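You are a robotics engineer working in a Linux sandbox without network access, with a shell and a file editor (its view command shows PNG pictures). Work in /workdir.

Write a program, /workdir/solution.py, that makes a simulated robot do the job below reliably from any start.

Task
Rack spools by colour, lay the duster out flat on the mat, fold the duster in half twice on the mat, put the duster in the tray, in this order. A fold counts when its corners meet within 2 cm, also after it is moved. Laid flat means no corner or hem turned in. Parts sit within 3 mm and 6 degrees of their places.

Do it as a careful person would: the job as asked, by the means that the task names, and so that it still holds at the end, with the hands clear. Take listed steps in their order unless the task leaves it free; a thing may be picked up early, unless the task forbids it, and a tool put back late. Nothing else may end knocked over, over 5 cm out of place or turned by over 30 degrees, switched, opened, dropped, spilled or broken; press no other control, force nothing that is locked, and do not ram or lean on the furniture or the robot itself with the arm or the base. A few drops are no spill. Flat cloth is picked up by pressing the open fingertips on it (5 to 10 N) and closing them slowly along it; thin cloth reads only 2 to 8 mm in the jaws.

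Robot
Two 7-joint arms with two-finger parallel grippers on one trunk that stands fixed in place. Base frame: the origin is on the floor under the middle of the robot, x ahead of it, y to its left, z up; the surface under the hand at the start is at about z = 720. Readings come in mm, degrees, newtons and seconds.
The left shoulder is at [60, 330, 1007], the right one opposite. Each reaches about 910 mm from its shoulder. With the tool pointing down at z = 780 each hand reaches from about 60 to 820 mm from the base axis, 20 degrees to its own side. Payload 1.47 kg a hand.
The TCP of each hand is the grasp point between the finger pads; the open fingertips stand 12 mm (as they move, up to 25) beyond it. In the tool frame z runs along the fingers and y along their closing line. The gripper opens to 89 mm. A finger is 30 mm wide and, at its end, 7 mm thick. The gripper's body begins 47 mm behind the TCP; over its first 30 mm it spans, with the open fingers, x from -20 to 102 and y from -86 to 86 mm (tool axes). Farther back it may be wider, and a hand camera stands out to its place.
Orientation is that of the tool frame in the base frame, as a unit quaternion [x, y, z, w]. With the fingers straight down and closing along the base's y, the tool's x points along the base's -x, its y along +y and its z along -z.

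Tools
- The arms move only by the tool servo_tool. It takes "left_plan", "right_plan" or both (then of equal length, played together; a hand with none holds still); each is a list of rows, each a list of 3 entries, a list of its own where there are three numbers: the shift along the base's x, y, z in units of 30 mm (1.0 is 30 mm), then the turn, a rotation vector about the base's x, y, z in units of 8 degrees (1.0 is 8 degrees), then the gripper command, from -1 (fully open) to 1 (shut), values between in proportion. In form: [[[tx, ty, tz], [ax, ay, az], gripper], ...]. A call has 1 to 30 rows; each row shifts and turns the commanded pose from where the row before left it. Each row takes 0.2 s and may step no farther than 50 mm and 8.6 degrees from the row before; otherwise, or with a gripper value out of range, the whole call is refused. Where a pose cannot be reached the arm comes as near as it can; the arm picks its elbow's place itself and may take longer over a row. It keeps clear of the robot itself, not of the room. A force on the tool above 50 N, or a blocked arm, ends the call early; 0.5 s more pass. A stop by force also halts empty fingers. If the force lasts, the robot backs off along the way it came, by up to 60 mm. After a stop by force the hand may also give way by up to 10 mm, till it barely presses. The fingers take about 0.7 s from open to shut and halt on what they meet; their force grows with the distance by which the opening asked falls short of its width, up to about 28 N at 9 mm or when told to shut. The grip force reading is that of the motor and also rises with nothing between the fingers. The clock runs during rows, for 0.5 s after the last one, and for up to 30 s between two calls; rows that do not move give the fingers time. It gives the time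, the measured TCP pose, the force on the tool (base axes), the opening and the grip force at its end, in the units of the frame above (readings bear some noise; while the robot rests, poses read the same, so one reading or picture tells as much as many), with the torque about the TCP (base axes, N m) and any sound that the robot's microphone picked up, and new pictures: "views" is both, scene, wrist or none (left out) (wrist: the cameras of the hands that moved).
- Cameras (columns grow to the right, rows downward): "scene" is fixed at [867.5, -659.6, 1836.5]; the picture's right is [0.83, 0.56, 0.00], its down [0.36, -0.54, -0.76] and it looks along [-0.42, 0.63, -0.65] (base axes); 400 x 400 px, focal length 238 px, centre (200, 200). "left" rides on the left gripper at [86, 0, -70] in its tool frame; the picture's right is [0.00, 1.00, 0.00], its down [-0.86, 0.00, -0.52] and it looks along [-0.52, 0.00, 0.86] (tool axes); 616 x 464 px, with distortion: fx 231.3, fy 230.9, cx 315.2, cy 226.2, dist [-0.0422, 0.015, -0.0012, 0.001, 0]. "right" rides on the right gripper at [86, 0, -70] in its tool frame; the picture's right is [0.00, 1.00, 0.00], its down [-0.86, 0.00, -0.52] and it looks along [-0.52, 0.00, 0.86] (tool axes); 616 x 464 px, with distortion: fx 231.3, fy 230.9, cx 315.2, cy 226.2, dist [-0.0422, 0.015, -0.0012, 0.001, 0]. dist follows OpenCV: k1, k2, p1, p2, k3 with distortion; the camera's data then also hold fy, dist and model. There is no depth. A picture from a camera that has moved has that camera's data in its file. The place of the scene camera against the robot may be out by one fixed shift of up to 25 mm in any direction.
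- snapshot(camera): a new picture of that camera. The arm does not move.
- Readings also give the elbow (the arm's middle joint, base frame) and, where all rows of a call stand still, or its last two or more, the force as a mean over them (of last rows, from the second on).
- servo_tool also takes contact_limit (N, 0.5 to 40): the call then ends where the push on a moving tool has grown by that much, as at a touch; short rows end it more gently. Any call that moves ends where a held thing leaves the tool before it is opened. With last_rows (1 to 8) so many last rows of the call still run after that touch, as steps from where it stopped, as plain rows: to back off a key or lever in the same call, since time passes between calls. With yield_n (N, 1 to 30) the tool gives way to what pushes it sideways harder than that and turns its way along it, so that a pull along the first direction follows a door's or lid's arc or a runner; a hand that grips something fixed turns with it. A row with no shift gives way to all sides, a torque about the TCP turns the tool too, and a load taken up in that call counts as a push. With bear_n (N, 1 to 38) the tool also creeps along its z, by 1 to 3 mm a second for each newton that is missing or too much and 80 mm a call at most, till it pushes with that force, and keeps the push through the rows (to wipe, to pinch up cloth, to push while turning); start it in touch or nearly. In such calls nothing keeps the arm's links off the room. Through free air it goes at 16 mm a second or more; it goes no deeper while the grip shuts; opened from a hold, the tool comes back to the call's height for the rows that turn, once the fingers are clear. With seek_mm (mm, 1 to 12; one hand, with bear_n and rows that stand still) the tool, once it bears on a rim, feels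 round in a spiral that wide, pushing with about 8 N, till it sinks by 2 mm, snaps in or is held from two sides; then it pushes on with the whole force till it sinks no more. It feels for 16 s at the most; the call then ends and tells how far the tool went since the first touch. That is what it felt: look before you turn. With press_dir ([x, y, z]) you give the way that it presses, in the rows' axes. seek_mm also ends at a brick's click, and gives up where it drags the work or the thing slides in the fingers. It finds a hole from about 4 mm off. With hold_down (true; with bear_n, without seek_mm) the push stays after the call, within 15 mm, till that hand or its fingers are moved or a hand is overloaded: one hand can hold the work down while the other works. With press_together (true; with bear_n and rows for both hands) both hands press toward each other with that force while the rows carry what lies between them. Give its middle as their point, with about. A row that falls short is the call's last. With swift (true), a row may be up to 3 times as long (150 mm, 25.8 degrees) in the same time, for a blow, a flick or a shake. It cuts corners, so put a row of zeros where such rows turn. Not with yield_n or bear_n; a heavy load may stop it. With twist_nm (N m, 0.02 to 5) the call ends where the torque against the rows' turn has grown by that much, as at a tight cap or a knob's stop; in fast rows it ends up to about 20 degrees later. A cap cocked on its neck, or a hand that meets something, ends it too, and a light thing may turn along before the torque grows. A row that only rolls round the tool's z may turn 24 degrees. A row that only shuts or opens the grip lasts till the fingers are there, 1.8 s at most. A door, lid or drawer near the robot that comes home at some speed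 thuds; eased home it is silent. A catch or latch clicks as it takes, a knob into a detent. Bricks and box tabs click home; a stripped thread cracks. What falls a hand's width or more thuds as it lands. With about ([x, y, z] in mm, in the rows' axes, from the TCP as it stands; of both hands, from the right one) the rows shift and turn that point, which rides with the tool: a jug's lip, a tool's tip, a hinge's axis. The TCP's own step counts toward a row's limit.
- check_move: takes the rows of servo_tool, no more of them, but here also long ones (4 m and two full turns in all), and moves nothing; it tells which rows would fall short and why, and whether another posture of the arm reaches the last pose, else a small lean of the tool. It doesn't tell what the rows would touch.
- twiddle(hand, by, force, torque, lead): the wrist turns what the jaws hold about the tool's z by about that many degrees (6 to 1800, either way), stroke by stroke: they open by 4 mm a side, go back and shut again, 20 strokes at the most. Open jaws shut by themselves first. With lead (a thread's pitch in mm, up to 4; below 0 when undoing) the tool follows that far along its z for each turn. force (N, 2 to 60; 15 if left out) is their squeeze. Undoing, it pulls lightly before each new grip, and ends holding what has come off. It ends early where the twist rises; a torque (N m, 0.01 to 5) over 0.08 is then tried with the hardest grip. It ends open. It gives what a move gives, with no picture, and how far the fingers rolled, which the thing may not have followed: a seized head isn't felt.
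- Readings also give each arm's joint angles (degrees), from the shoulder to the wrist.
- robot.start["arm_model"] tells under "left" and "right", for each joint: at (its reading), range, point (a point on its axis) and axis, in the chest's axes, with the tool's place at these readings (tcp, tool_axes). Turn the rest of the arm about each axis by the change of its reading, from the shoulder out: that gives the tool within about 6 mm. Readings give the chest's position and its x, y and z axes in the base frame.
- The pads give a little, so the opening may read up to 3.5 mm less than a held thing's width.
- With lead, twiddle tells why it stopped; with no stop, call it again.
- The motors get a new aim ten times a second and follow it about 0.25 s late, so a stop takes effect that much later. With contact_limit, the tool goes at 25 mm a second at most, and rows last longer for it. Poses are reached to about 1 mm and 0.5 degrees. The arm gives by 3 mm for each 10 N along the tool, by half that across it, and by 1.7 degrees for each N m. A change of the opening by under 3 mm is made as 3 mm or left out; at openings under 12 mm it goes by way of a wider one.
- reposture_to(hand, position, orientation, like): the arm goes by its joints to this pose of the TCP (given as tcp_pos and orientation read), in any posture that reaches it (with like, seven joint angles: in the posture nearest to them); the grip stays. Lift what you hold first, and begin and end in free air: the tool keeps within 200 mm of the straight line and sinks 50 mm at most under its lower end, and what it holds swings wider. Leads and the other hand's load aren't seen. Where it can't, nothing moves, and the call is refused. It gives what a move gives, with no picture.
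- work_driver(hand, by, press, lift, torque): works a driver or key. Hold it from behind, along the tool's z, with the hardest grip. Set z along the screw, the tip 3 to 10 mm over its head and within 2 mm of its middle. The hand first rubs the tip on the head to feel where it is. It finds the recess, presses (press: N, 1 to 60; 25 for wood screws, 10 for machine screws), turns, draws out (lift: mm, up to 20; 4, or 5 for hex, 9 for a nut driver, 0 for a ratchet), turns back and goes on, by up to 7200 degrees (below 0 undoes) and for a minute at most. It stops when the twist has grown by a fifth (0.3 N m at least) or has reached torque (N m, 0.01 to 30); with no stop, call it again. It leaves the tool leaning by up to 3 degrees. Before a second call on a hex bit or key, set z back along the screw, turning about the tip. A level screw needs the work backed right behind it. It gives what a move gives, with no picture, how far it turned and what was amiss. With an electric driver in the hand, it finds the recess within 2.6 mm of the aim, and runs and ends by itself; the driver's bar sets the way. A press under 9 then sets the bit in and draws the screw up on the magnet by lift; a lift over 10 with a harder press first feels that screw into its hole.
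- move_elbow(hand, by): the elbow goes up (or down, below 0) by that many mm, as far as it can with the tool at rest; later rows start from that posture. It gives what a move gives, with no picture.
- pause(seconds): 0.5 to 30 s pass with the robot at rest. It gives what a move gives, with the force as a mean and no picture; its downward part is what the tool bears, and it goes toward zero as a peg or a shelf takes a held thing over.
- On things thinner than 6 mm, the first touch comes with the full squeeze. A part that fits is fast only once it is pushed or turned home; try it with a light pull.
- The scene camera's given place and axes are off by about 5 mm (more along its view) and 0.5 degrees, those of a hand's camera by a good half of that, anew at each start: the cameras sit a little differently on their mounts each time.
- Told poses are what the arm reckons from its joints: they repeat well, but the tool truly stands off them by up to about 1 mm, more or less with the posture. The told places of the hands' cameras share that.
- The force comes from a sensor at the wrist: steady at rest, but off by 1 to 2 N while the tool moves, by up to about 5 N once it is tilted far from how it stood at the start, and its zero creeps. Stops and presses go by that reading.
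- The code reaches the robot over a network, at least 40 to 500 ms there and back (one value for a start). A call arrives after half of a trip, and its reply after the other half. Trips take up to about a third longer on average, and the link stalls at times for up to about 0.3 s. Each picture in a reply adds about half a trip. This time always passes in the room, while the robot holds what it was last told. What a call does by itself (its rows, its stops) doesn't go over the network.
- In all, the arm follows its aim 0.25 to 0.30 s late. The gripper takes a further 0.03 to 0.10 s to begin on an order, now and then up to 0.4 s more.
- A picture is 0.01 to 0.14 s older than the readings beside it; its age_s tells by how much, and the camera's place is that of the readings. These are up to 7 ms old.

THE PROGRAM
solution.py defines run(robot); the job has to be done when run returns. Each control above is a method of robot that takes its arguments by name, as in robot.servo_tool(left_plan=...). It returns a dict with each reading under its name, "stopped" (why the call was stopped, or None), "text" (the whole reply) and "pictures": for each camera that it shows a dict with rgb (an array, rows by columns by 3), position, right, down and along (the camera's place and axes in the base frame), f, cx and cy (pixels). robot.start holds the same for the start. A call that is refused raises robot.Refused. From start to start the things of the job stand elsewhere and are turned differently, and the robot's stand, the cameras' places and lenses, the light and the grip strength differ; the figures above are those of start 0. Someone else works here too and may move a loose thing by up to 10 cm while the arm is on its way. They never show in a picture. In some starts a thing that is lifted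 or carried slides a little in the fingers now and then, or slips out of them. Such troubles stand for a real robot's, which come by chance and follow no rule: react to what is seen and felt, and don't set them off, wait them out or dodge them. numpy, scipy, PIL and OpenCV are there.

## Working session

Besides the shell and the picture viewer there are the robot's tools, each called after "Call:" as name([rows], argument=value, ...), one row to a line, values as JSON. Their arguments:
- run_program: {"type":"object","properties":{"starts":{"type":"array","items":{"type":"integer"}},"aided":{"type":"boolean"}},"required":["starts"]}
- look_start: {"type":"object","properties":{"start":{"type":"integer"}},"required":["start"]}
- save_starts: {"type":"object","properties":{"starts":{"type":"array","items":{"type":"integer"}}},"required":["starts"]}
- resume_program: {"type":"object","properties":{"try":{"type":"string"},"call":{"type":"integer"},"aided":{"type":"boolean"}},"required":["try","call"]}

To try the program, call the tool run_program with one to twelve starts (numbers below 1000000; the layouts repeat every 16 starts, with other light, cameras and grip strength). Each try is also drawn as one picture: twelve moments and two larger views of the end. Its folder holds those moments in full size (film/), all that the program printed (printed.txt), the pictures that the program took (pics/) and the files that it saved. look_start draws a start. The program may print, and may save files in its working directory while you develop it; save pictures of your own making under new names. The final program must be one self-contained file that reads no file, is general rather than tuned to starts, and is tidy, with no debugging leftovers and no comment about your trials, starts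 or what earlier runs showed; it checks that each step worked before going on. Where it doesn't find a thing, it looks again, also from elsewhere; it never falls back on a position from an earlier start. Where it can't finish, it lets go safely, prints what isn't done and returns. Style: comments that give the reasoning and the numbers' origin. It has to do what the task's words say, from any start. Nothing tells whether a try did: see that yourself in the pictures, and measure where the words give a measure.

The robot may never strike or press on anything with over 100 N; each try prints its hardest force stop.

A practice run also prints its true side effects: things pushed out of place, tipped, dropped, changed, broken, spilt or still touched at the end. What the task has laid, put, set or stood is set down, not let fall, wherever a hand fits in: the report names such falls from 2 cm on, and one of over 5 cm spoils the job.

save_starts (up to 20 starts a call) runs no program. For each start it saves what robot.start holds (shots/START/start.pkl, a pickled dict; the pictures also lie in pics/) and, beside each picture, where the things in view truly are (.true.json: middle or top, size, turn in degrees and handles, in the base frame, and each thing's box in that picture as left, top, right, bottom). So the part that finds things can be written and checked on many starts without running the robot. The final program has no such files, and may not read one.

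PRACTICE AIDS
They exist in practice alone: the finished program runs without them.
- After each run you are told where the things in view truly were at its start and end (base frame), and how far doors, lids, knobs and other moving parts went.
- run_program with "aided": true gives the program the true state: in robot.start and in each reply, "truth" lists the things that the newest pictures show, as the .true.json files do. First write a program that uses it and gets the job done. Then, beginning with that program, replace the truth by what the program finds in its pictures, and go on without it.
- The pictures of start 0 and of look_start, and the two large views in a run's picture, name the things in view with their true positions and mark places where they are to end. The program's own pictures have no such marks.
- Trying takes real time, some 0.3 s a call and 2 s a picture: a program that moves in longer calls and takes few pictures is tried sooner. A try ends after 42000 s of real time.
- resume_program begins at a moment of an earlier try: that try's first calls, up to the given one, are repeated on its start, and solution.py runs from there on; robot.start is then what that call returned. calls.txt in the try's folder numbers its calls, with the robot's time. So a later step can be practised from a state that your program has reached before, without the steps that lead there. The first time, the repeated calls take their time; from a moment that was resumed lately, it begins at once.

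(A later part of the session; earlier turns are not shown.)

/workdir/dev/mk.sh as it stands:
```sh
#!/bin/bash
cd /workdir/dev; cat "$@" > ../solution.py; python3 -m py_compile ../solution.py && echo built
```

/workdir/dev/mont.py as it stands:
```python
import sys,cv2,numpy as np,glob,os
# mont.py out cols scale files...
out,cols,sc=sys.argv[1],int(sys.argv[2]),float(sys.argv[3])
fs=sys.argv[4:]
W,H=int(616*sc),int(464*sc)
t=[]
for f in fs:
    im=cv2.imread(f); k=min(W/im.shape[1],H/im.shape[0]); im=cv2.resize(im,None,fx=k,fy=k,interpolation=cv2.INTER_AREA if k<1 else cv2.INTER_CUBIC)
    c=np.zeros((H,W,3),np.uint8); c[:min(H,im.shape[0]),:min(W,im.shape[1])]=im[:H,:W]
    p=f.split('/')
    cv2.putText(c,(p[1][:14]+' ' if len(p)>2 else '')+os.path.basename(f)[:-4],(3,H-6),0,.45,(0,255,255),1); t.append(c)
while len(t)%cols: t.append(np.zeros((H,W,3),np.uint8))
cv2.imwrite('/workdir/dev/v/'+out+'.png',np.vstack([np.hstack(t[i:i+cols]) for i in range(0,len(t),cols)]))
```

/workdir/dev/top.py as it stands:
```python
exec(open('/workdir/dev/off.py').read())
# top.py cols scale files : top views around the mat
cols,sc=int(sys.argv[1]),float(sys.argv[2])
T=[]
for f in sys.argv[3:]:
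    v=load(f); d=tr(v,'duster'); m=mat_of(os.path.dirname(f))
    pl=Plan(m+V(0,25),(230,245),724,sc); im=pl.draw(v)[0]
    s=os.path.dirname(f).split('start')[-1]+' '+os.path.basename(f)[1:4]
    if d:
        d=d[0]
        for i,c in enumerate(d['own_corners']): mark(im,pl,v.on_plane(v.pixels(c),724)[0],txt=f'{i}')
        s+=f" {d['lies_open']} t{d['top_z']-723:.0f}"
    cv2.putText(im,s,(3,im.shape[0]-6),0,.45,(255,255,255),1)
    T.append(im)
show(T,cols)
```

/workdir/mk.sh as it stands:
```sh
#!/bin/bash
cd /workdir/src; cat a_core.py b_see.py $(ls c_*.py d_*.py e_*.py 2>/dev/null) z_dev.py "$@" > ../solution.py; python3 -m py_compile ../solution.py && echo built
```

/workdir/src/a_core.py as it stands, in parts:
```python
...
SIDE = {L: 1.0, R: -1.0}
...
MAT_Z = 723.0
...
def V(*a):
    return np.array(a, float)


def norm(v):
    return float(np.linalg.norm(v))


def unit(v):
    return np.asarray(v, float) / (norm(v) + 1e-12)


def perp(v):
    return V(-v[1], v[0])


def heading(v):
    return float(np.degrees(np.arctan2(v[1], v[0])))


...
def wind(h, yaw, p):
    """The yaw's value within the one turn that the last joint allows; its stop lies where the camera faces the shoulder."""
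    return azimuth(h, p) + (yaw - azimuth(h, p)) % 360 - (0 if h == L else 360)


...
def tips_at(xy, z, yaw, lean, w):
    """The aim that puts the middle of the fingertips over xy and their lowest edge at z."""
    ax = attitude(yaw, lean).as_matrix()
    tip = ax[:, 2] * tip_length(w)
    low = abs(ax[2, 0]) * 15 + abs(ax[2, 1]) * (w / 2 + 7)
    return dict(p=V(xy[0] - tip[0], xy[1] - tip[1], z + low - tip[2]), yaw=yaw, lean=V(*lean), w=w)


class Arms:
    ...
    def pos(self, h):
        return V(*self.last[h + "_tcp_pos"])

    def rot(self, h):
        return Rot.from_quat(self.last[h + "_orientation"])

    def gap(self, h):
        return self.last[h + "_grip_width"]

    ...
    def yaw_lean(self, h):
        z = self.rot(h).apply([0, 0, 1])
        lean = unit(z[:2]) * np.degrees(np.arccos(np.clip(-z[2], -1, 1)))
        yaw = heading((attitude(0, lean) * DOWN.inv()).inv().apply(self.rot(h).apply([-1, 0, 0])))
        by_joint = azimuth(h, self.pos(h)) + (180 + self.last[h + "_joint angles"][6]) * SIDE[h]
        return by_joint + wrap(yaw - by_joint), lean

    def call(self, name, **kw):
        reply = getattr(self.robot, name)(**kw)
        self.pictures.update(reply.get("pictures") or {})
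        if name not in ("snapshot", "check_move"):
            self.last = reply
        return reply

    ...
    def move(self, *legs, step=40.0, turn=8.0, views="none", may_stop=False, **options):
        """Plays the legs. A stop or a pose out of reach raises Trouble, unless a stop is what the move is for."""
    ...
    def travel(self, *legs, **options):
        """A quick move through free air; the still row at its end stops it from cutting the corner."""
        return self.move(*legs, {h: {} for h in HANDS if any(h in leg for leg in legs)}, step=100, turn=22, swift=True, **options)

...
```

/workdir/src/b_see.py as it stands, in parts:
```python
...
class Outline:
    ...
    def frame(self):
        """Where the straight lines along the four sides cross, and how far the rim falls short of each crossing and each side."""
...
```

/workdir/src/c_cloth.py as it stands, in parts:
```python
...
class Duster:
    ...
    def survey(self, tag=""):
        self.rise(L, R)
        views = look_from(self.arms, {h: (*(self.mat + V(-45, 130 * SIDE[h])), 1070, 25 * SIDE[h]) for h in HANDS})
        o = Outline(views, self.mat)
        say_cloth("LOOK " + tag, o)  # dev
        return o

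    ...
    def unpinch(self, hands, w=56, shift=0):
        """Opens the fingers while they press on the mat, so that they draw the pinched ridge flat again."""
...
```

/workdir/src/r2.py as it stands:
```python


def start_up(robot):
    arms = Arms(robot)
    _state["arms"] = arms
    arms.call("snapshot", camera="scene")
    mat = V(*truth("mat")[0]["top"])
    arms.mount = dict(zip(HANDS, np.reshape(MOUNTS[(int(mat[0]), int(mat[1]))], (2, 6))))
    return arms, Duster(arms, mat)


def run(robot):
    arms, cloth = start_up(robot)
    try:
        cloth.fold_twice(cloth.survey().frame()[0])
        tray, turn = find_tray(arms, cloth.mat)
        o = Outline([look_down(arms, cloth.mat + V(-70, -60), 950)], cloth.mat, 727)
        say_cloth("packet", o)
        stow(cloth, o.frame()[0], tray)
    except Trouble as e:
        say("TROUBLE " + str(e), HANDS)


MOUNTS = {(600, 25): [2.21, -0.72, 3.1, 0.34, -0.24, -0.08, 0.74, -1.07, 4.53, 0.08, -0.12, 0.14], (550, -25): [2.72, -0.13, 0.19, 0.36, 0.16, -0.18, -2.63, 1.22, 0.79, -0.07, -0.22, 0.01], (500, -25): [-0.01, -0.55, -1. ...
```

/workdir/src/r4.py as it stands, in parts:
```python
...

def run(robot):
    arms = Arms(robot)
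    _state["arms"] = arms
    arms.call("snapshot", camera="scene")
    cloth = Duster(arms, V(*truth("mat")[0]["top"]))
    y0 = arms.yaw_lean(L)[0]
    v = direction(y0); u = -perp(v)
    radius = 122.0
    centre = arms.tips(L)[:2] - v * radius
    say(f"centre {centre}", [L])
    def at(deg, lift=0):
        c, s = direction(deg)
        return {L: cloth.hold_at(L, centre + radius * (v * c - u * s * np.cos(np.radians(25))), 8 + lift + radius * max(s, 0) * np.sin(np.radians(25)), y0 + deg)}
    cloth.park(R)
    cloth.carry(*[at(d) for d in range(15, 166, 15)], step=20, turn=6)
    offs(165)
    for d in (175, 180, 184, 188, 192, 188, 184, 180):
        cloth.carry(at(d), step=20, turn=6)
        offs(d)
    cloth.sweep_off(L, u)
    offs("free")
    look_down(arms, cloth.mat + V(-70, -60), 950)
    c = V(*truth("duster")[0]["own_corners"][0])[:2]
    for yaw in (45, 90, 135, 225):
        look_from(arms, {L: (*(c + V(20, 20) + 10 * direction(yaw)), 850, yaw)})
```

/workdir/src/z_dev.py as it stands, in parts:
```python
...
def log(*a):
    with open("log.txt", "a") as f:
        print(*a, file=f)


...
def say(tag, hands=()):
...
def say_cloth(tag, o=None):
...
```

Call:
resume_program(try="061_start1", call=76, aided=true)

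```text
start 1: the program ran to its end; ended at 237 s after 29 calls; force stops 0; side effects: none; picture: runs/062_start1/film.png
truly, at the start (base frame, mm): spool middle [497.0, -447.0, 746.0], turned 165.0 degrees; spool middle [385.0, -355.0, 746.0], turned -16.0 degrees; spool middle [783.0, -370.0, 746.0], turned -13.0 degrees; spool middle [495.0, -372.0, 746.0], turned -16.0 degrees; spool middle [385.0, -494.0, 746.0], turned 31.0 degrees; spool middle [656.0, -367.0, 746.0], turned 25.0 degrees; duster middle [410.0, 348.0, 737.0], its own corners [[468.0, 441.0, 721.0], [402.0, 365.0, 721.0], [420.0, 306.0, 767.0], [471.0, 401.0, 721.0]], 31% lying open; mat top [550.0, -25.0, 723.0], turned -90.0 degrees; duster tray top [680.0, 300.0, 724.0], turned -90.0 degrees; spool rack middle [555.0, -255.0, 749.0], turned -90.0 degrees; tray middle [680.0, 300.0, 731.0], turned -90.0 degrees
truly, at the end (base frame, mm): spool middle [497.0, -447.0, 746.0], turned 165.0 degrees; spool middle [385.0, -355.0, 746.0], turned -16.0 degrees; spool middle [783.0, -370.0, 746.0], turned -13.0 degrees; spool middle [495.0, -372.0, 746.0], turned -16.0 degrees; spool middle [385.0, -494.0, 746.0], turned 31.0 degrees; spool middle [656.0, -367.0, 746.0], turned 25.0 degrees; duster middle [501.0, -93.0, 727.0], its own corners [[443.0, -164.0, 730.0], [449.0, -165.0, 725.0], [428.0, -160.0, 726.0], [430.0, -153.0, 724.0]], 27% lying open; mat top [550.0, -25.0, 723.0], turned -90.0 degrees; duster tray top [680.0, 300.0, 724.0], turned -90.0 degrees; spool rack middle [555.0, -255.0, 749.0], turned -90.0 degrees
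```

```bash
cd /workdir; cat runs/062_start1/log.txt | cut -c1-200; python3 dev/mont.py a 3 0.85 $(ls runs/062_start1/p0*_left.png | tail -n 5)
```

```text
[2 t=202] centre [556.52601084 -15.71167455] | l [554, 106, 757] y91 l0,-0 F[-0.4, 0.1, 0.0] g2.3
[6 t=212] 165 top 762 [[405,-117,727],[408,-112,724],[427,-159,727],[430,-153,724]]
[8 t=213] 175 top 754 [[421,-144,730],[423,-139,726],[427,-159,726],[430,-153,724]]
[10 t=214] 180 top 749 [[430,-153,731],[430,-148,726],[428,-160,726],[430,-153,724]]
[12 t=215] 184 top 749 [[438,-161,730],[438,-156,726],[428,-160,726],[430,-153,724]]
[14 t=216] 188 top 750 [[449,-170,730],[449,-165,725],[428,-160,726],[430,-153,724]]
[16 t=217] 192 top 750 [[459,-176,729],[459,-171,725],[428,-160,726],[430,-153,724]]
[18 t=218] 188 top 749 [[453,-172,731],[457,-171,725],[428,-160,727],[430,-153,724]]
[20 t=219] 184 top 749 [[448,-168,730],[453,-169,725],[428,-160,726],[430,-153,724]]
[22 t=220] 180 top 749 [[445,-165,730],[450,-166,726],[428,-160,726],[430,-153,724]]
[24 t=224] free top 740 [[443,-164,730],[449,-165,725],[428,-160,726],[430,-153,724]]
```

View /workdir/dev/v/a.png

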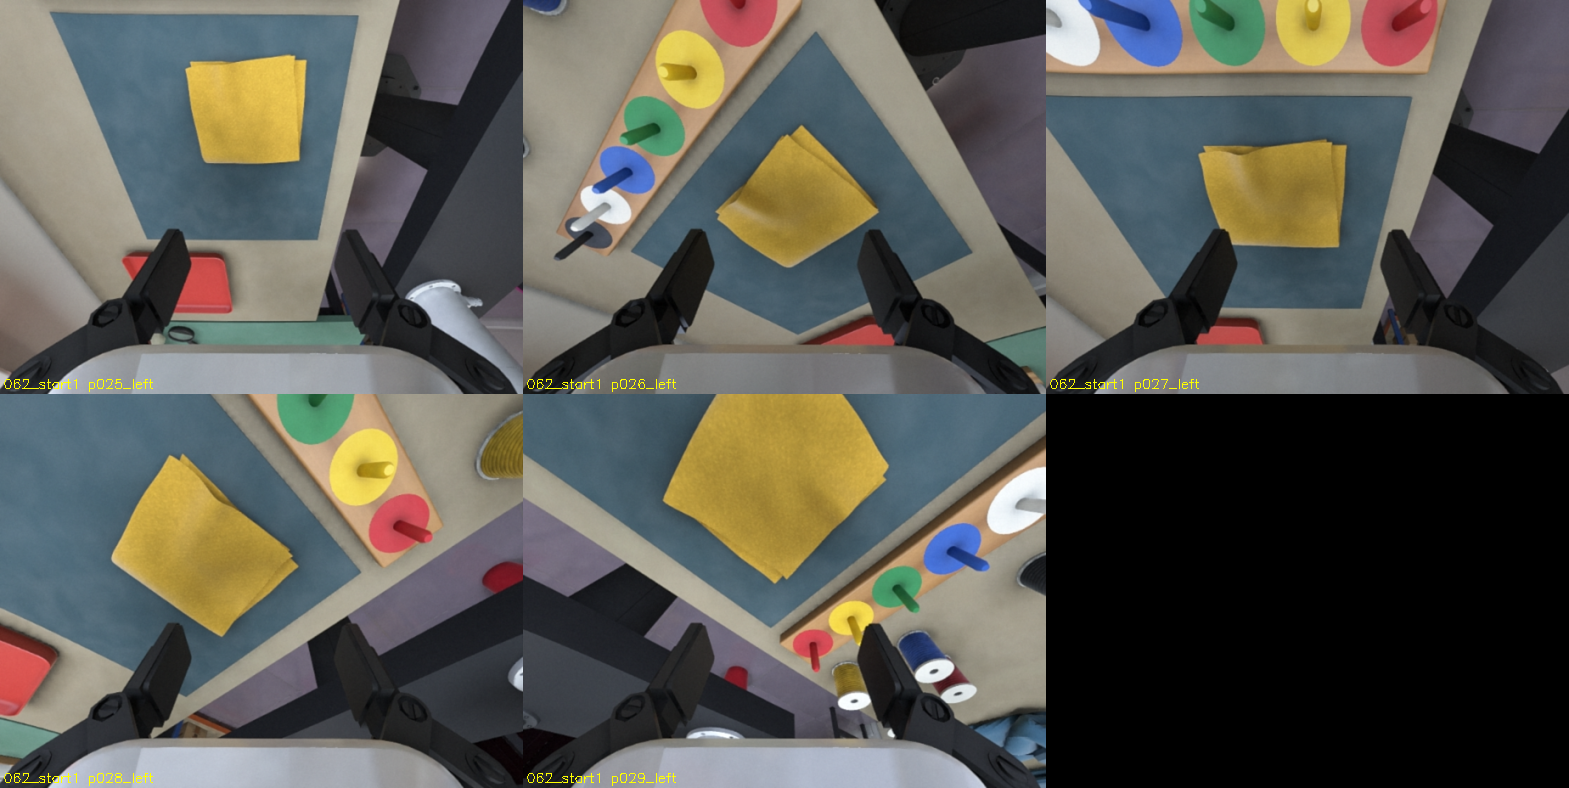

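```bash
cd /workdir; grep "LOOK smooth 4" runs/056_start10/log.txt; python3 dev/top.py 4 1.25 runs/056_start10/p0{58,63}_right.png runs/056_start10/p063_left.png runs/056_start10/p075_left.png runs/056_start0/p0{53,58,63,68}_left.png runs/056_start0/p0{73,78}_left.png $(ls runs/056_start1/p0*_left.png | sed -n '6,7p')
```

```text
[63 t=170] LOOK smooth 4 area 80.2 open 0.99 top 740 [[747,16,740],[456,15,724],[457,-261,724],[751,-251,724]]
```

View /workdir/dev/v/a.png

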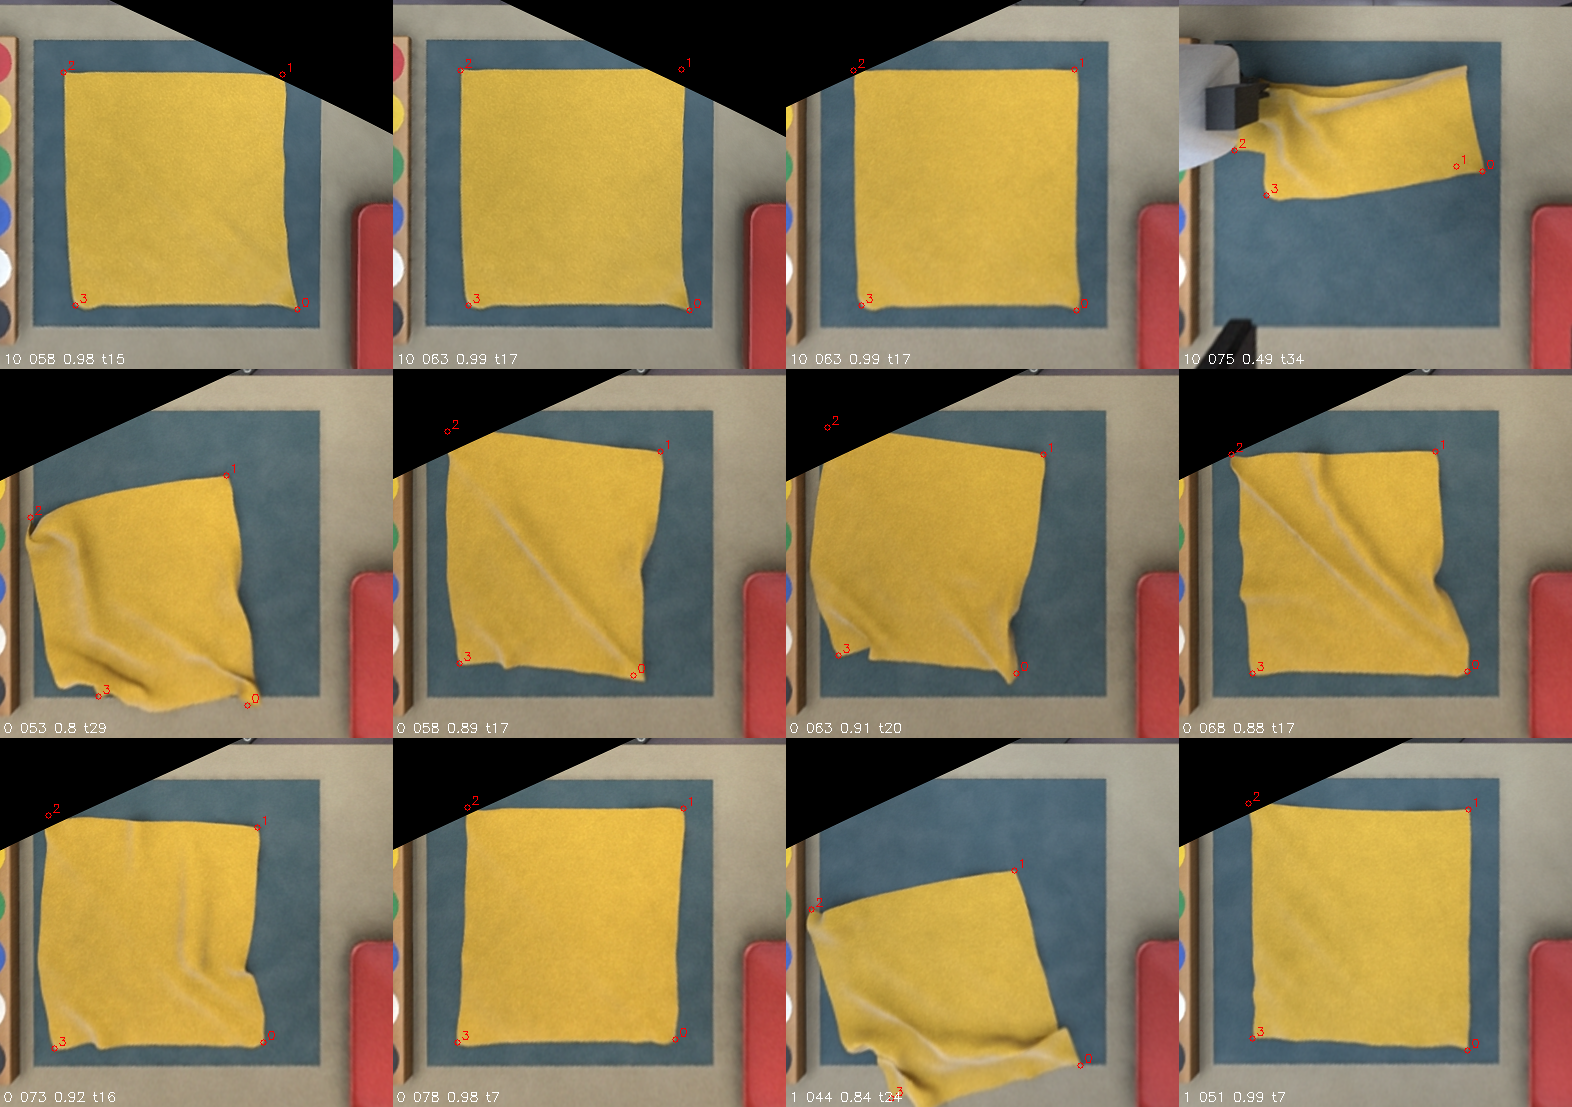

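```bash
cd /workdir; grep -h "pinch w[45][83] | l.*r \|pinch w53" runs/056_start{0,1,10,15}/log.txt | cut -c1-170; python3 - <<'E'
s=open('/workdir/src/r2.py').read()
i=s.index('def run(robot)'); j=s.index('MOUNTS = ')
open('/workdir/src/r4.py','w').write(s[:i]+s[j:]+'''

def run(robot):
    arms, cloth = start_up(robot)
    q = cloth.survey().frame()[0]
    u = unit(q[1] - q[0] + q[2] - q[3])
    middles = {L: (q[2] + q[3]) / 2, R: (q[0] + q[1]) / 2}
    v = unit(middles[L] - middles[R])
    yaw = {h: wind(h, heading(perp(u)), middles[h]) for h in HANDS}
    for k, w, force, n, inset in ((0, 48, 7, 3, 14), (4, 48, 7, 8, 14), (-4, 48, 10, 3, 14), (0, 48, 7, 3, 60), (4, 54, 7, 3, 60), (-4, 48, 4, 3, 60)):
        spots = {h: middles[h] - v * SIDE[h] * inset + u * k * 18.3 for h in HANDS}
        def aim(h, z):
            return tips_at(spots[h], MAT_Z + z, yaw[h], (0, 0), w)
        arms.travel({h: aim(h, 60) for h in HANDS})
        arms.move({h: aim(h, 25) for h in HANDS}, {h: aim(h, 2) for h in HANDS} | {"step": 8})
        t0 = {h: V(*arms.last[h + "_ft_torque"]) for h in HANDS}
        arms.move({h: {} for h in HANDS} | {"rows": 3}, bear_n=force)
        tq = {h: arms.rot(h).inv().apply(V(*arms.last[h + "_ft_torque"])).round(3).tolist() for h in HANDS}
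        say(f"k{k} w{w} F{force} n{n} in{inset} tq {tq} z {[arms.pos(h)[2] for h in HANDS]} lean {[arms.yaw_lean(h)[1].round(2).tolist() for h in HANDS]}")
        arms.move({h: {} for h in HANDS}, {h: dict(w=18) for h in HANDS} | {"rows": n}, {h: dict(w=0) for h in HANDS}, bear_n=force, may_stop=True)
        say(f"   gaps {[arms.gap(h) for h in HANDS]}")
        cloth.unpinch(HANDS, w)
        arms.call("snapshot", camera="scene"); say_cloth("   ")
    cloth.survey()
''')
E
./mk.sh r4.py
```

```text
[82 t=234] pinch w48 | l [604, 146, 749] y267 l-0,-0 F[-1.3, -0.9, 7.7] g2.4 | r [606, -91, 749] y-272 l0,0 F[-0.2, 0.8, 6.9] g2.1
[65 t=171] pinch w48 | l [556, 103, 749] y271 l0,0 F[-2.4, -0.5, 7.0] g2.3 | r [553, -137, 749] y-269 l-0,0 F[-0.9, -0.8, 7.5] g0.4
[69 t=182] pinch w53 | r [553, -135, 749] y-269 l0,0 F[0.8, 0.7, 6.2] g2.3
[67 t=184] pinch w48 | l [604, 0, 749] y270 l0,-0 F[-0.2, 0.1, 6.6] g2.4 | r [605, -243, 748] y-270 l0,0 F[-1.2, 0.4, 6.7] g0.0
[71 t=196] pinch w53 | r [605, -242, 748] y-270 l0,0 F[-2.8, 0.9, 7.1] g2.4
[60 t=166] pinch w48 | l [512, 102, 749] y271 l0,0 F[-1.9, -0.9, 8.9] g0.3 | r [509, -135, 750] y-269 l0,0 F[-2.0, 0.5, 7.5] g2.3
[64 t=183] pinch w53 | l [511, 101, 749] y271 l-0,-0 F[-3.0, -0.2, 6.1] g2.3
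built
```

Call:
resume_program(try="056_start1", call=61, aided=true)

```text
start 1: the program crashed; ended at 264 s after 45 calls; force stops 0; side effects: none; picture: runs/063_start1/film.png
truly, at the start (base frame, mm): spool middle [497.0, -447.0, 746.0], turned 165.0 degrees; spool middle [385.0, -355.0, 746.0], turned -16.0 degrees; spool middle [783.0, -370.0, 746.0], turned -13.0 degrees; spool middle [495.0, -372.0, 746.0], turned -16.0 degrees; spool middle [385.0, -494.0, 746.0], turned 31.0 degrees; spool middle [656.0, -367.0, 746.0], turned 25.0 degrees; duster middle [410.0, 348.0, 737.0], its own corners [[468.0, 441.0, 721.0], [402.0, 365.0, 721.0], [420.0, 306.0, 767.0], [471.0, 401.0, 721.0]], 31% lying open; mat top [550.0, -25.0, 723.0], turned -90.0 degrees; duster tray top [680.0, 300.0, 724.0], turned -90.0 degrees; spool rack middle [555.0, -255.0, 749.0], turned -90.0 degrees; tray middle [680.0, 300.0, 731.0], turned -90.0 degrees
truly, at the end (base frame, mm): spool middle [497.0, -447.0, 746.0], turned 165.0 degrees; spool middle [385.0, -355.0, 746.0], turned -16.0 degrees; spool middle [783.0, -370.0, 746.0], turned -13.0 degrees; spool middle [495.0, -372.0, 746.0], turned -16.0 degrees; spool middle [385.0, -494.0, 746.0], turned 31.0 degrees; spool middle [656.0, -367.0, 746.0], turned 25.0 degrees; duster middle [563.0, -19.0, 727.0], its own corners [[663.0, 121.0, 733.0], [440.0, 114.0, 724.0], [434.0, -156.0, 728.0], [704.0, -140.0, 726.0]], 81% lying open; mat top [550.0, -25.0, 723.0], turned -90.0 degrees; duster tray top [680.0, 300.0, 724.0], turned -90.0 degrees; spool rack middle [555.0, -255.0, 749.0], turned -90.0 degrees; tray middle [680.0, 300.0, 731.0], turned -90.0 degrees
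Traceback (most recent call last):
  File "solution.py", line 1282, in run
    arms.move({h: aim(h, 25) for h in HANDS}, {h: aim(h, 2) for h in HANDS} | {"step": 8})
    ~~~~~~~~~^^^^^^^^^^^^^^^^^^^^^^^^^^^^^^^^^^^^^^^^^^^^^^^^^^^^^^^^^^^^^^^^^^^^^^^^^^^^^
  File "solution.py", line 180, in move
    raise Trouble(reply["stopped"] or "out of reach")
<run_path>.Trouble: stopped in row 2 (left hand): the arm was blocked (hand on the other arm); the commanded pose is now the measured one
```

```bash
cd /workdir; grep -v "\] bear\|\] unpinch" runs/063_start1/log.txt | cut -c1-220
```

```text
[3 t=161] LOOK  area 78.3 open 0.99 top 731 [[701,123,728],[409,116,724],[404,-157,728],[698,-151,728]]
[6 t=167] k0 w48 F7 n3 in14 tq {'left': [-0.04, 0.029, 0.02], 'right': [-0.27, 0.005, -0.022]} z [np.float64(747.1), np.float64(747.4)] lean [[-0.08, 0.08], [0.16, -0.32]]
[7 t=174]    gaps [2.3, 0.0]
[11 t=180]     open 0.95 top 740 [[686,126,728],[428,122,724],[406,-152,725],[696,-148,728]]
[14 t=184] k4 w48 F7 n8 in14 tq {'left': [-0.149, -0.023, 0.041], 'right': [-0.232, 0.106, -0.009]} z [np.float64(746.9), np.float64(747.4)] lean [[-0.0, 0.32], [-0.0, 0.16]]
[15 t=192]    gaps [2.3, 2.3]
[19 t=202]     open 0.87 top 742 [[675,123,729],[425,118,724],[420,-159,727],[687,-145,727]]
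[22 t=206] k-4 w48 F10 n3 in14 tq {'left': [-0.189, -0.044, 0.05], 'right': [-0.231, 0.086, -0.05]} z [np.float64(746.9), np.float64(747.2)] lean [[-0.08, 0.08], [-0.08, -0.08]]
[23 t=214]    gaps [2.3, 2.3]
[27 t=220]     open 0.82 top 742 [[675,123,729],[440,115,724],[434,-156,730],[687,-145,727]]
[30 t=224] k0 w48 F7 n3 in60 tq {'left': [-0.235, 0.944, 0.034], 'right': [-0.055, -1.051, -0.039]} z [np.float64(746.9), np.float64(747.4)] lean [[0.17, -0.81], [-0.01, 1.3]]
[31 t=231]    gaps [2.0, 2.0]
[35 t=236]     open 0.81 top 741 [[674,122,728],[440,114,724],[435,-156,728],[683,-146,727]]
[38 t=240] k4 w54 F7 n3 in60 tq {'left': [-0.533, 1.717, -0.161], 'right': [0.027, -2.001, -0.139]} z [np.float64(745.7), np.float64(746.2)] lean [[-0.08, -0.41], [0.32, 0.33]]
[39 t=247]    gaps [2.3, 2.0]
[43 t=262]     open 0.81 top 742 [[663,121,733],[440,114,724],[434,-156,728],[704,-140,726]]
   ! 45 stops so far: 1 stopped in row 2 (left hand): the arm was blocked (hand on the other arm); the commanded pose is now the measured one
```

```bash
cd /workdir; python3 - <<'E'
s=open('/workdir/src/r2.py').read()
i=s.index('def run(robot)'); j=s.index('MOUNTS = ')
open('/workdir/src/r4.py','w').write(s[:i]+s[j:]+'''

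def run(robot):
    arms, cloth = start_up(robot)
    q = cloth.survey().frame()[0]
    u = unit(q[1] - q[0] + q[2] - q[3])
    middles = {L: (q[2] + q[3]) / 2, R: (q[0] + q[1]) / 2}
    v = unit(middles[L] - middles[R])
    yaw = {h: wind(h, heading(perp(u)), middles[h]) for h in HANDS}
    w, force = 48, 7
    spots = {h: middles[h] - v * SIDE[h] * 14 for h in HANDS}
    def aim(h, z):
        return tips_at(spots[h], MAT_Z + z, yaw[h], (0, 0), w)
    def tq():
        return {h: arms.rot(h).inv().apply(V(*arms.last[h + "_ft_torque"])) for h in HANDS}
    def show(tag):
        say(tag + " " + " | ".join(f"{tq()[h].round(3).tolist()} F{arms.force(h)[2]} z{arms.pos(h)[2]} {arms.yaw_lean(h)[1].round(2).tolist()}" for h in HANDS))
    arms.travel({h: aim(h, 60) for h in HANDS})
    arms.move({h: aim(h, 25) for h in HANDS}, {h: aim(h, 8) for h in HANDS} | {"step": 8}, {h: {} for h in HANDS} | {"rows": 3})
    show("free")
    arms.move({h: aim(h, 2) for h in HANDS})
    show("near")
    t0 = tq()
    arms.move({h: {} for h in HANDS} | {"rows": 3}, bear_n=force)
    show("bear")
    for k in range(4):
        tilt = {h: arms.rot(h).apply([0, 1, 0])[:2] * -np.clip((tq()[h] - t0[h])[0] * 2.5, -0.6, 0.6) for h in HANDS}
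        arms.move({h: dict(lean=arms.yaw_lean(h)[1] + tilt[h]) for h in HANDS}, {h: {} for h in HANDS} | {"rows": 3}, bear_n=force)
        show(f"tilt {[tilt[h].round(2).tolist() for h in HANDS]}")
    arms.move({h: {} for h in HANDS}, {h: dict(w=18) for h in HANDS} | {"rows": 3}, {h: dict(w=0) for h in HANDS}, bear_n=force, may_stop=True)
    say(f"   gaps {[arms.gap(h) for h in HANDS]}")
    arms.call("snapshot", camera="scene"); say_cloth("   ")
''')
E
./mk.sh r4.py
```

```text
built
```

Call:
resume_program(try="056_start1", call=61, aided=true)

```text
start 1: the program ran to its end; ended at 182 s after 13 calls; force stops 0; side effects: duster is still touched; picture: runs/064_start1/film.png
truly, at the start (base frame, mm): spool middle [497.0, -447.0, 746.0], turned 165.0 degrees; spool middle [385.0, -355.0, 746.0], turned -16.0 degrees; spool middle [783.0, -370.0, 746.0], turned -13.0 degrees; spool middle [495.0, -372.0, 746.0], turned -16.0 degrees; spool middle [385.0, -494.0, 746.0], turned 31.0 degrees; spool middle [656.0, -367.0, 746.0], turned 25.0 degrees; duster middle [410.0, 348.0, 737.0], its own corners [[468.0, 441.0, 721.0], [402.0, 365.0, 721.0], [420.0, 306.0, 767.0], [471.0, 401.0, 721.0]], 31% lying open; mat top [550.0, -25.0, 723.0], turned -90.0 degrees; duster tray top [680.0, 300.0, 724.0], turned -90.0 degrees; spool rack middle [555.0, -255.0, 749.0], turned -90.0 degrees; tray middle [680.0, 300.0, 731.0], turned -90.0 degrees
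truly, at the end (base frame, mm): spool middle [497.0, -447.0, 746.0], turned 165.0 degrees; spool middle [385.0, -355.0, 746.0], turned -16.0 degrees; spool middle [783.0, -370.0, 746.0], turned -13.0 degrees; spool middle [495.0, -372.0, 746.0], turned -16.0 degrees; spool middle [385.0, -494.0, 746.0], turned 31.0 degrees; spool middle [656.0, -367.0, 746.0], turned 25.0 degrees; duster middle [557.0, -16.0, 725.0], its own corners [[689.0, 124.0, 727.0], [428.0, 120.0, 724.0], [416.0, -155.0, 725.0], [690.0, -151.0, 728.0]], 91% lying open; mat top [550.0, -25.0, 723.0], turned -90.0 degrees; duster tray top [680.0, 300.0, 724.0], turned -90.0 degrees; spool rack middle [555.0, -255.0, 749.0], turned -90.0 degrees; tray middle [680.0, 300.0, 731.0], turned -90.0 degrees
```

```bash
cd /workdir; cat runs/064_start1/log.txt | cut -c1-220
```

```text
[3 t=161] LOOK  area 78.3 open 0.99 top 731 [[701,123,728],[409,116,724],[404,-157,728],[698,-151,728]]
[5 t=166] free [0.019, 0.03, 0.0] F0.0 z754.7 [-0.24, 0.08] | [-0.071, 0.049, -0.001] F0.2 z754.8 [0.33, -0.32]
[6 t=167] near [0.059, 0.071, 0.0] F-0.2 z748.9 [-0.24, 0.08] | [-0.071, 0.038, -0.01] F0.4 z748.4 [-0.24, 0.08]
[7 t=168] bear [-0.13, 0.008, 0.02] F9.6 z746.7 [-0.24, 0.08] | [-0.142, 0.066, 0.0] F7.6 z747.3 [-0.24, 0.08]
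[8 t=170] tilt [[-0.47, -0.01], [-0.18, -0.0]] [-0.03, -0.001, 0.0] F6.6 z746.8 [-0.24, 0.08] | [-0.111, 0.047, 0.0] F6.1 z747.4 [-0.08, 0.08]
[9 t=171] tilt [[-0.22, -0.0], [-0.1, -0.0]] [0.019, 0.04, -0.01] F7.6 z746.8 [-0.49, -0.0] | [-0.111, 0.057, 0.0] F6.2 z747.4 [-0.08, 0.08]
[10 t=173] tilt [[-0.1, -0.0], [-0.1, -0.0]] [-0.01, 0.01, 0.0] F7.6 z746.8 [-0.49, -0.0] | [-0.101, 0.037, 0.0] F6.3 z747.4 [-0.08, 0.08]
[11 t=174] tilt [[-0.17, -0.0], [-0.07, -0.0]] [0.049, 0.031, -0.01] F5.9 z746.9 [-0.49, -0.0] | [-0.031, 0.039, 0.01] F7.0 z747.3 [-0.24, 0.08]
[12 t=182]    gaps [2.3, 0.0]
[13 t=182]     open 0.91 top 735 [[689,124,727],[428,120,724],[416,-155,725],[690,-151,728]]
```

```bash
cd /workdir; python3 - <<'E'
import re,glob,numpy as np
for f in sorted(glob.glob('runs/04[3-6]_start*/log.txt')+glob.glob('runs/056_start*/log.txt')):
    out=[]
    for l in open(f):
        if '] tip' in l: out.append('len'+l.split()[-1]+'/a'+l.split()[-3])
        if '] taut' in l:
            p=[np.array(eval(x)) for x in re.findall(r'\| [lr] (\[[^]]*\])',l)]
            out.append('T%.0f'%np.linalg.norm((p[0]-p[1])[:2]))
        if 'triangle' in l: out.append('A'+l.split('area ')[1].split()[0])
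        if 'pinch w' in l and 'unpinch' not in l: out.append('g'+l.split(' g')[-1].strip())
        if 'smooth 0' in l: out.append('=>'+l.split('open ')[1].split()[0]+' |')
    print(f.split('/')[1],' '.join(out))
E
```

```text
043_start2 g2.6 T254
044_start10 
045_start10 g2.4 len274/a108 g2.0 len234/a120 g0.0 g2.4 len276/a117 g2.4 T320 A37.8 g0.4 g0.4 g2.0 T255 =>0.77 |
045_start13 g7.6 len222/a109 g2.7 len363/a105 g2.7 T382 A39.4 g1.9 T265 =>0.89 |
045_start2 g1.9 len259/a96 g1.9 len362/a52 g13.1 T384 A41.6 g2.9 T254 =>0.9 |
045_start3 g2.0 len386/a94 g2.5 T400 A37.8 g2.5 T241 =>0.88 |
045_start6 g2.0 len310/a83 g2.8 T355 A38.9 g3.6 T253 =>0.44 |
045_start9 g2.5 len336/a90 g2.5 T386 A28.7 g2.5 T230 =>0.89 |
046_start17 
046_start18 
046_start22 
046_start26 
046_start27 
046_start29 
056_start0 g2.4 len214/a91 g3.5 len307/a84 g2.8 T382 A37.2 g2.1 T239 =>0.8 | g2.1
056_start1 g2.3 len371/a98 g2.3 T391 A33.9 g2.3 T243 =>0.84 | g0.4 g2.3
056_start10 g2.4 len369/a91 g2.4 T395 A31.2 g3.2 T227 =>0.8 | g0.0 g2.4
056_start15 g2.9 len360/a95 g2.3 T387 A33.2 g2.0 T224 =>0.89 | g2.3 g2.3
056_start2 g2.9 len258/a73 g2.9 len313/a93 g2.6 T339 A32.9 g1.9 T250 =>0.49 |
056_start6 g2.4 len292/a104 g3.2 T338 A31.0 g2.4 T211 =>0.63 | g7.6 len287/a92 g2.4 T322 A35.6 g3.2 T218 =>0.34 |
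```

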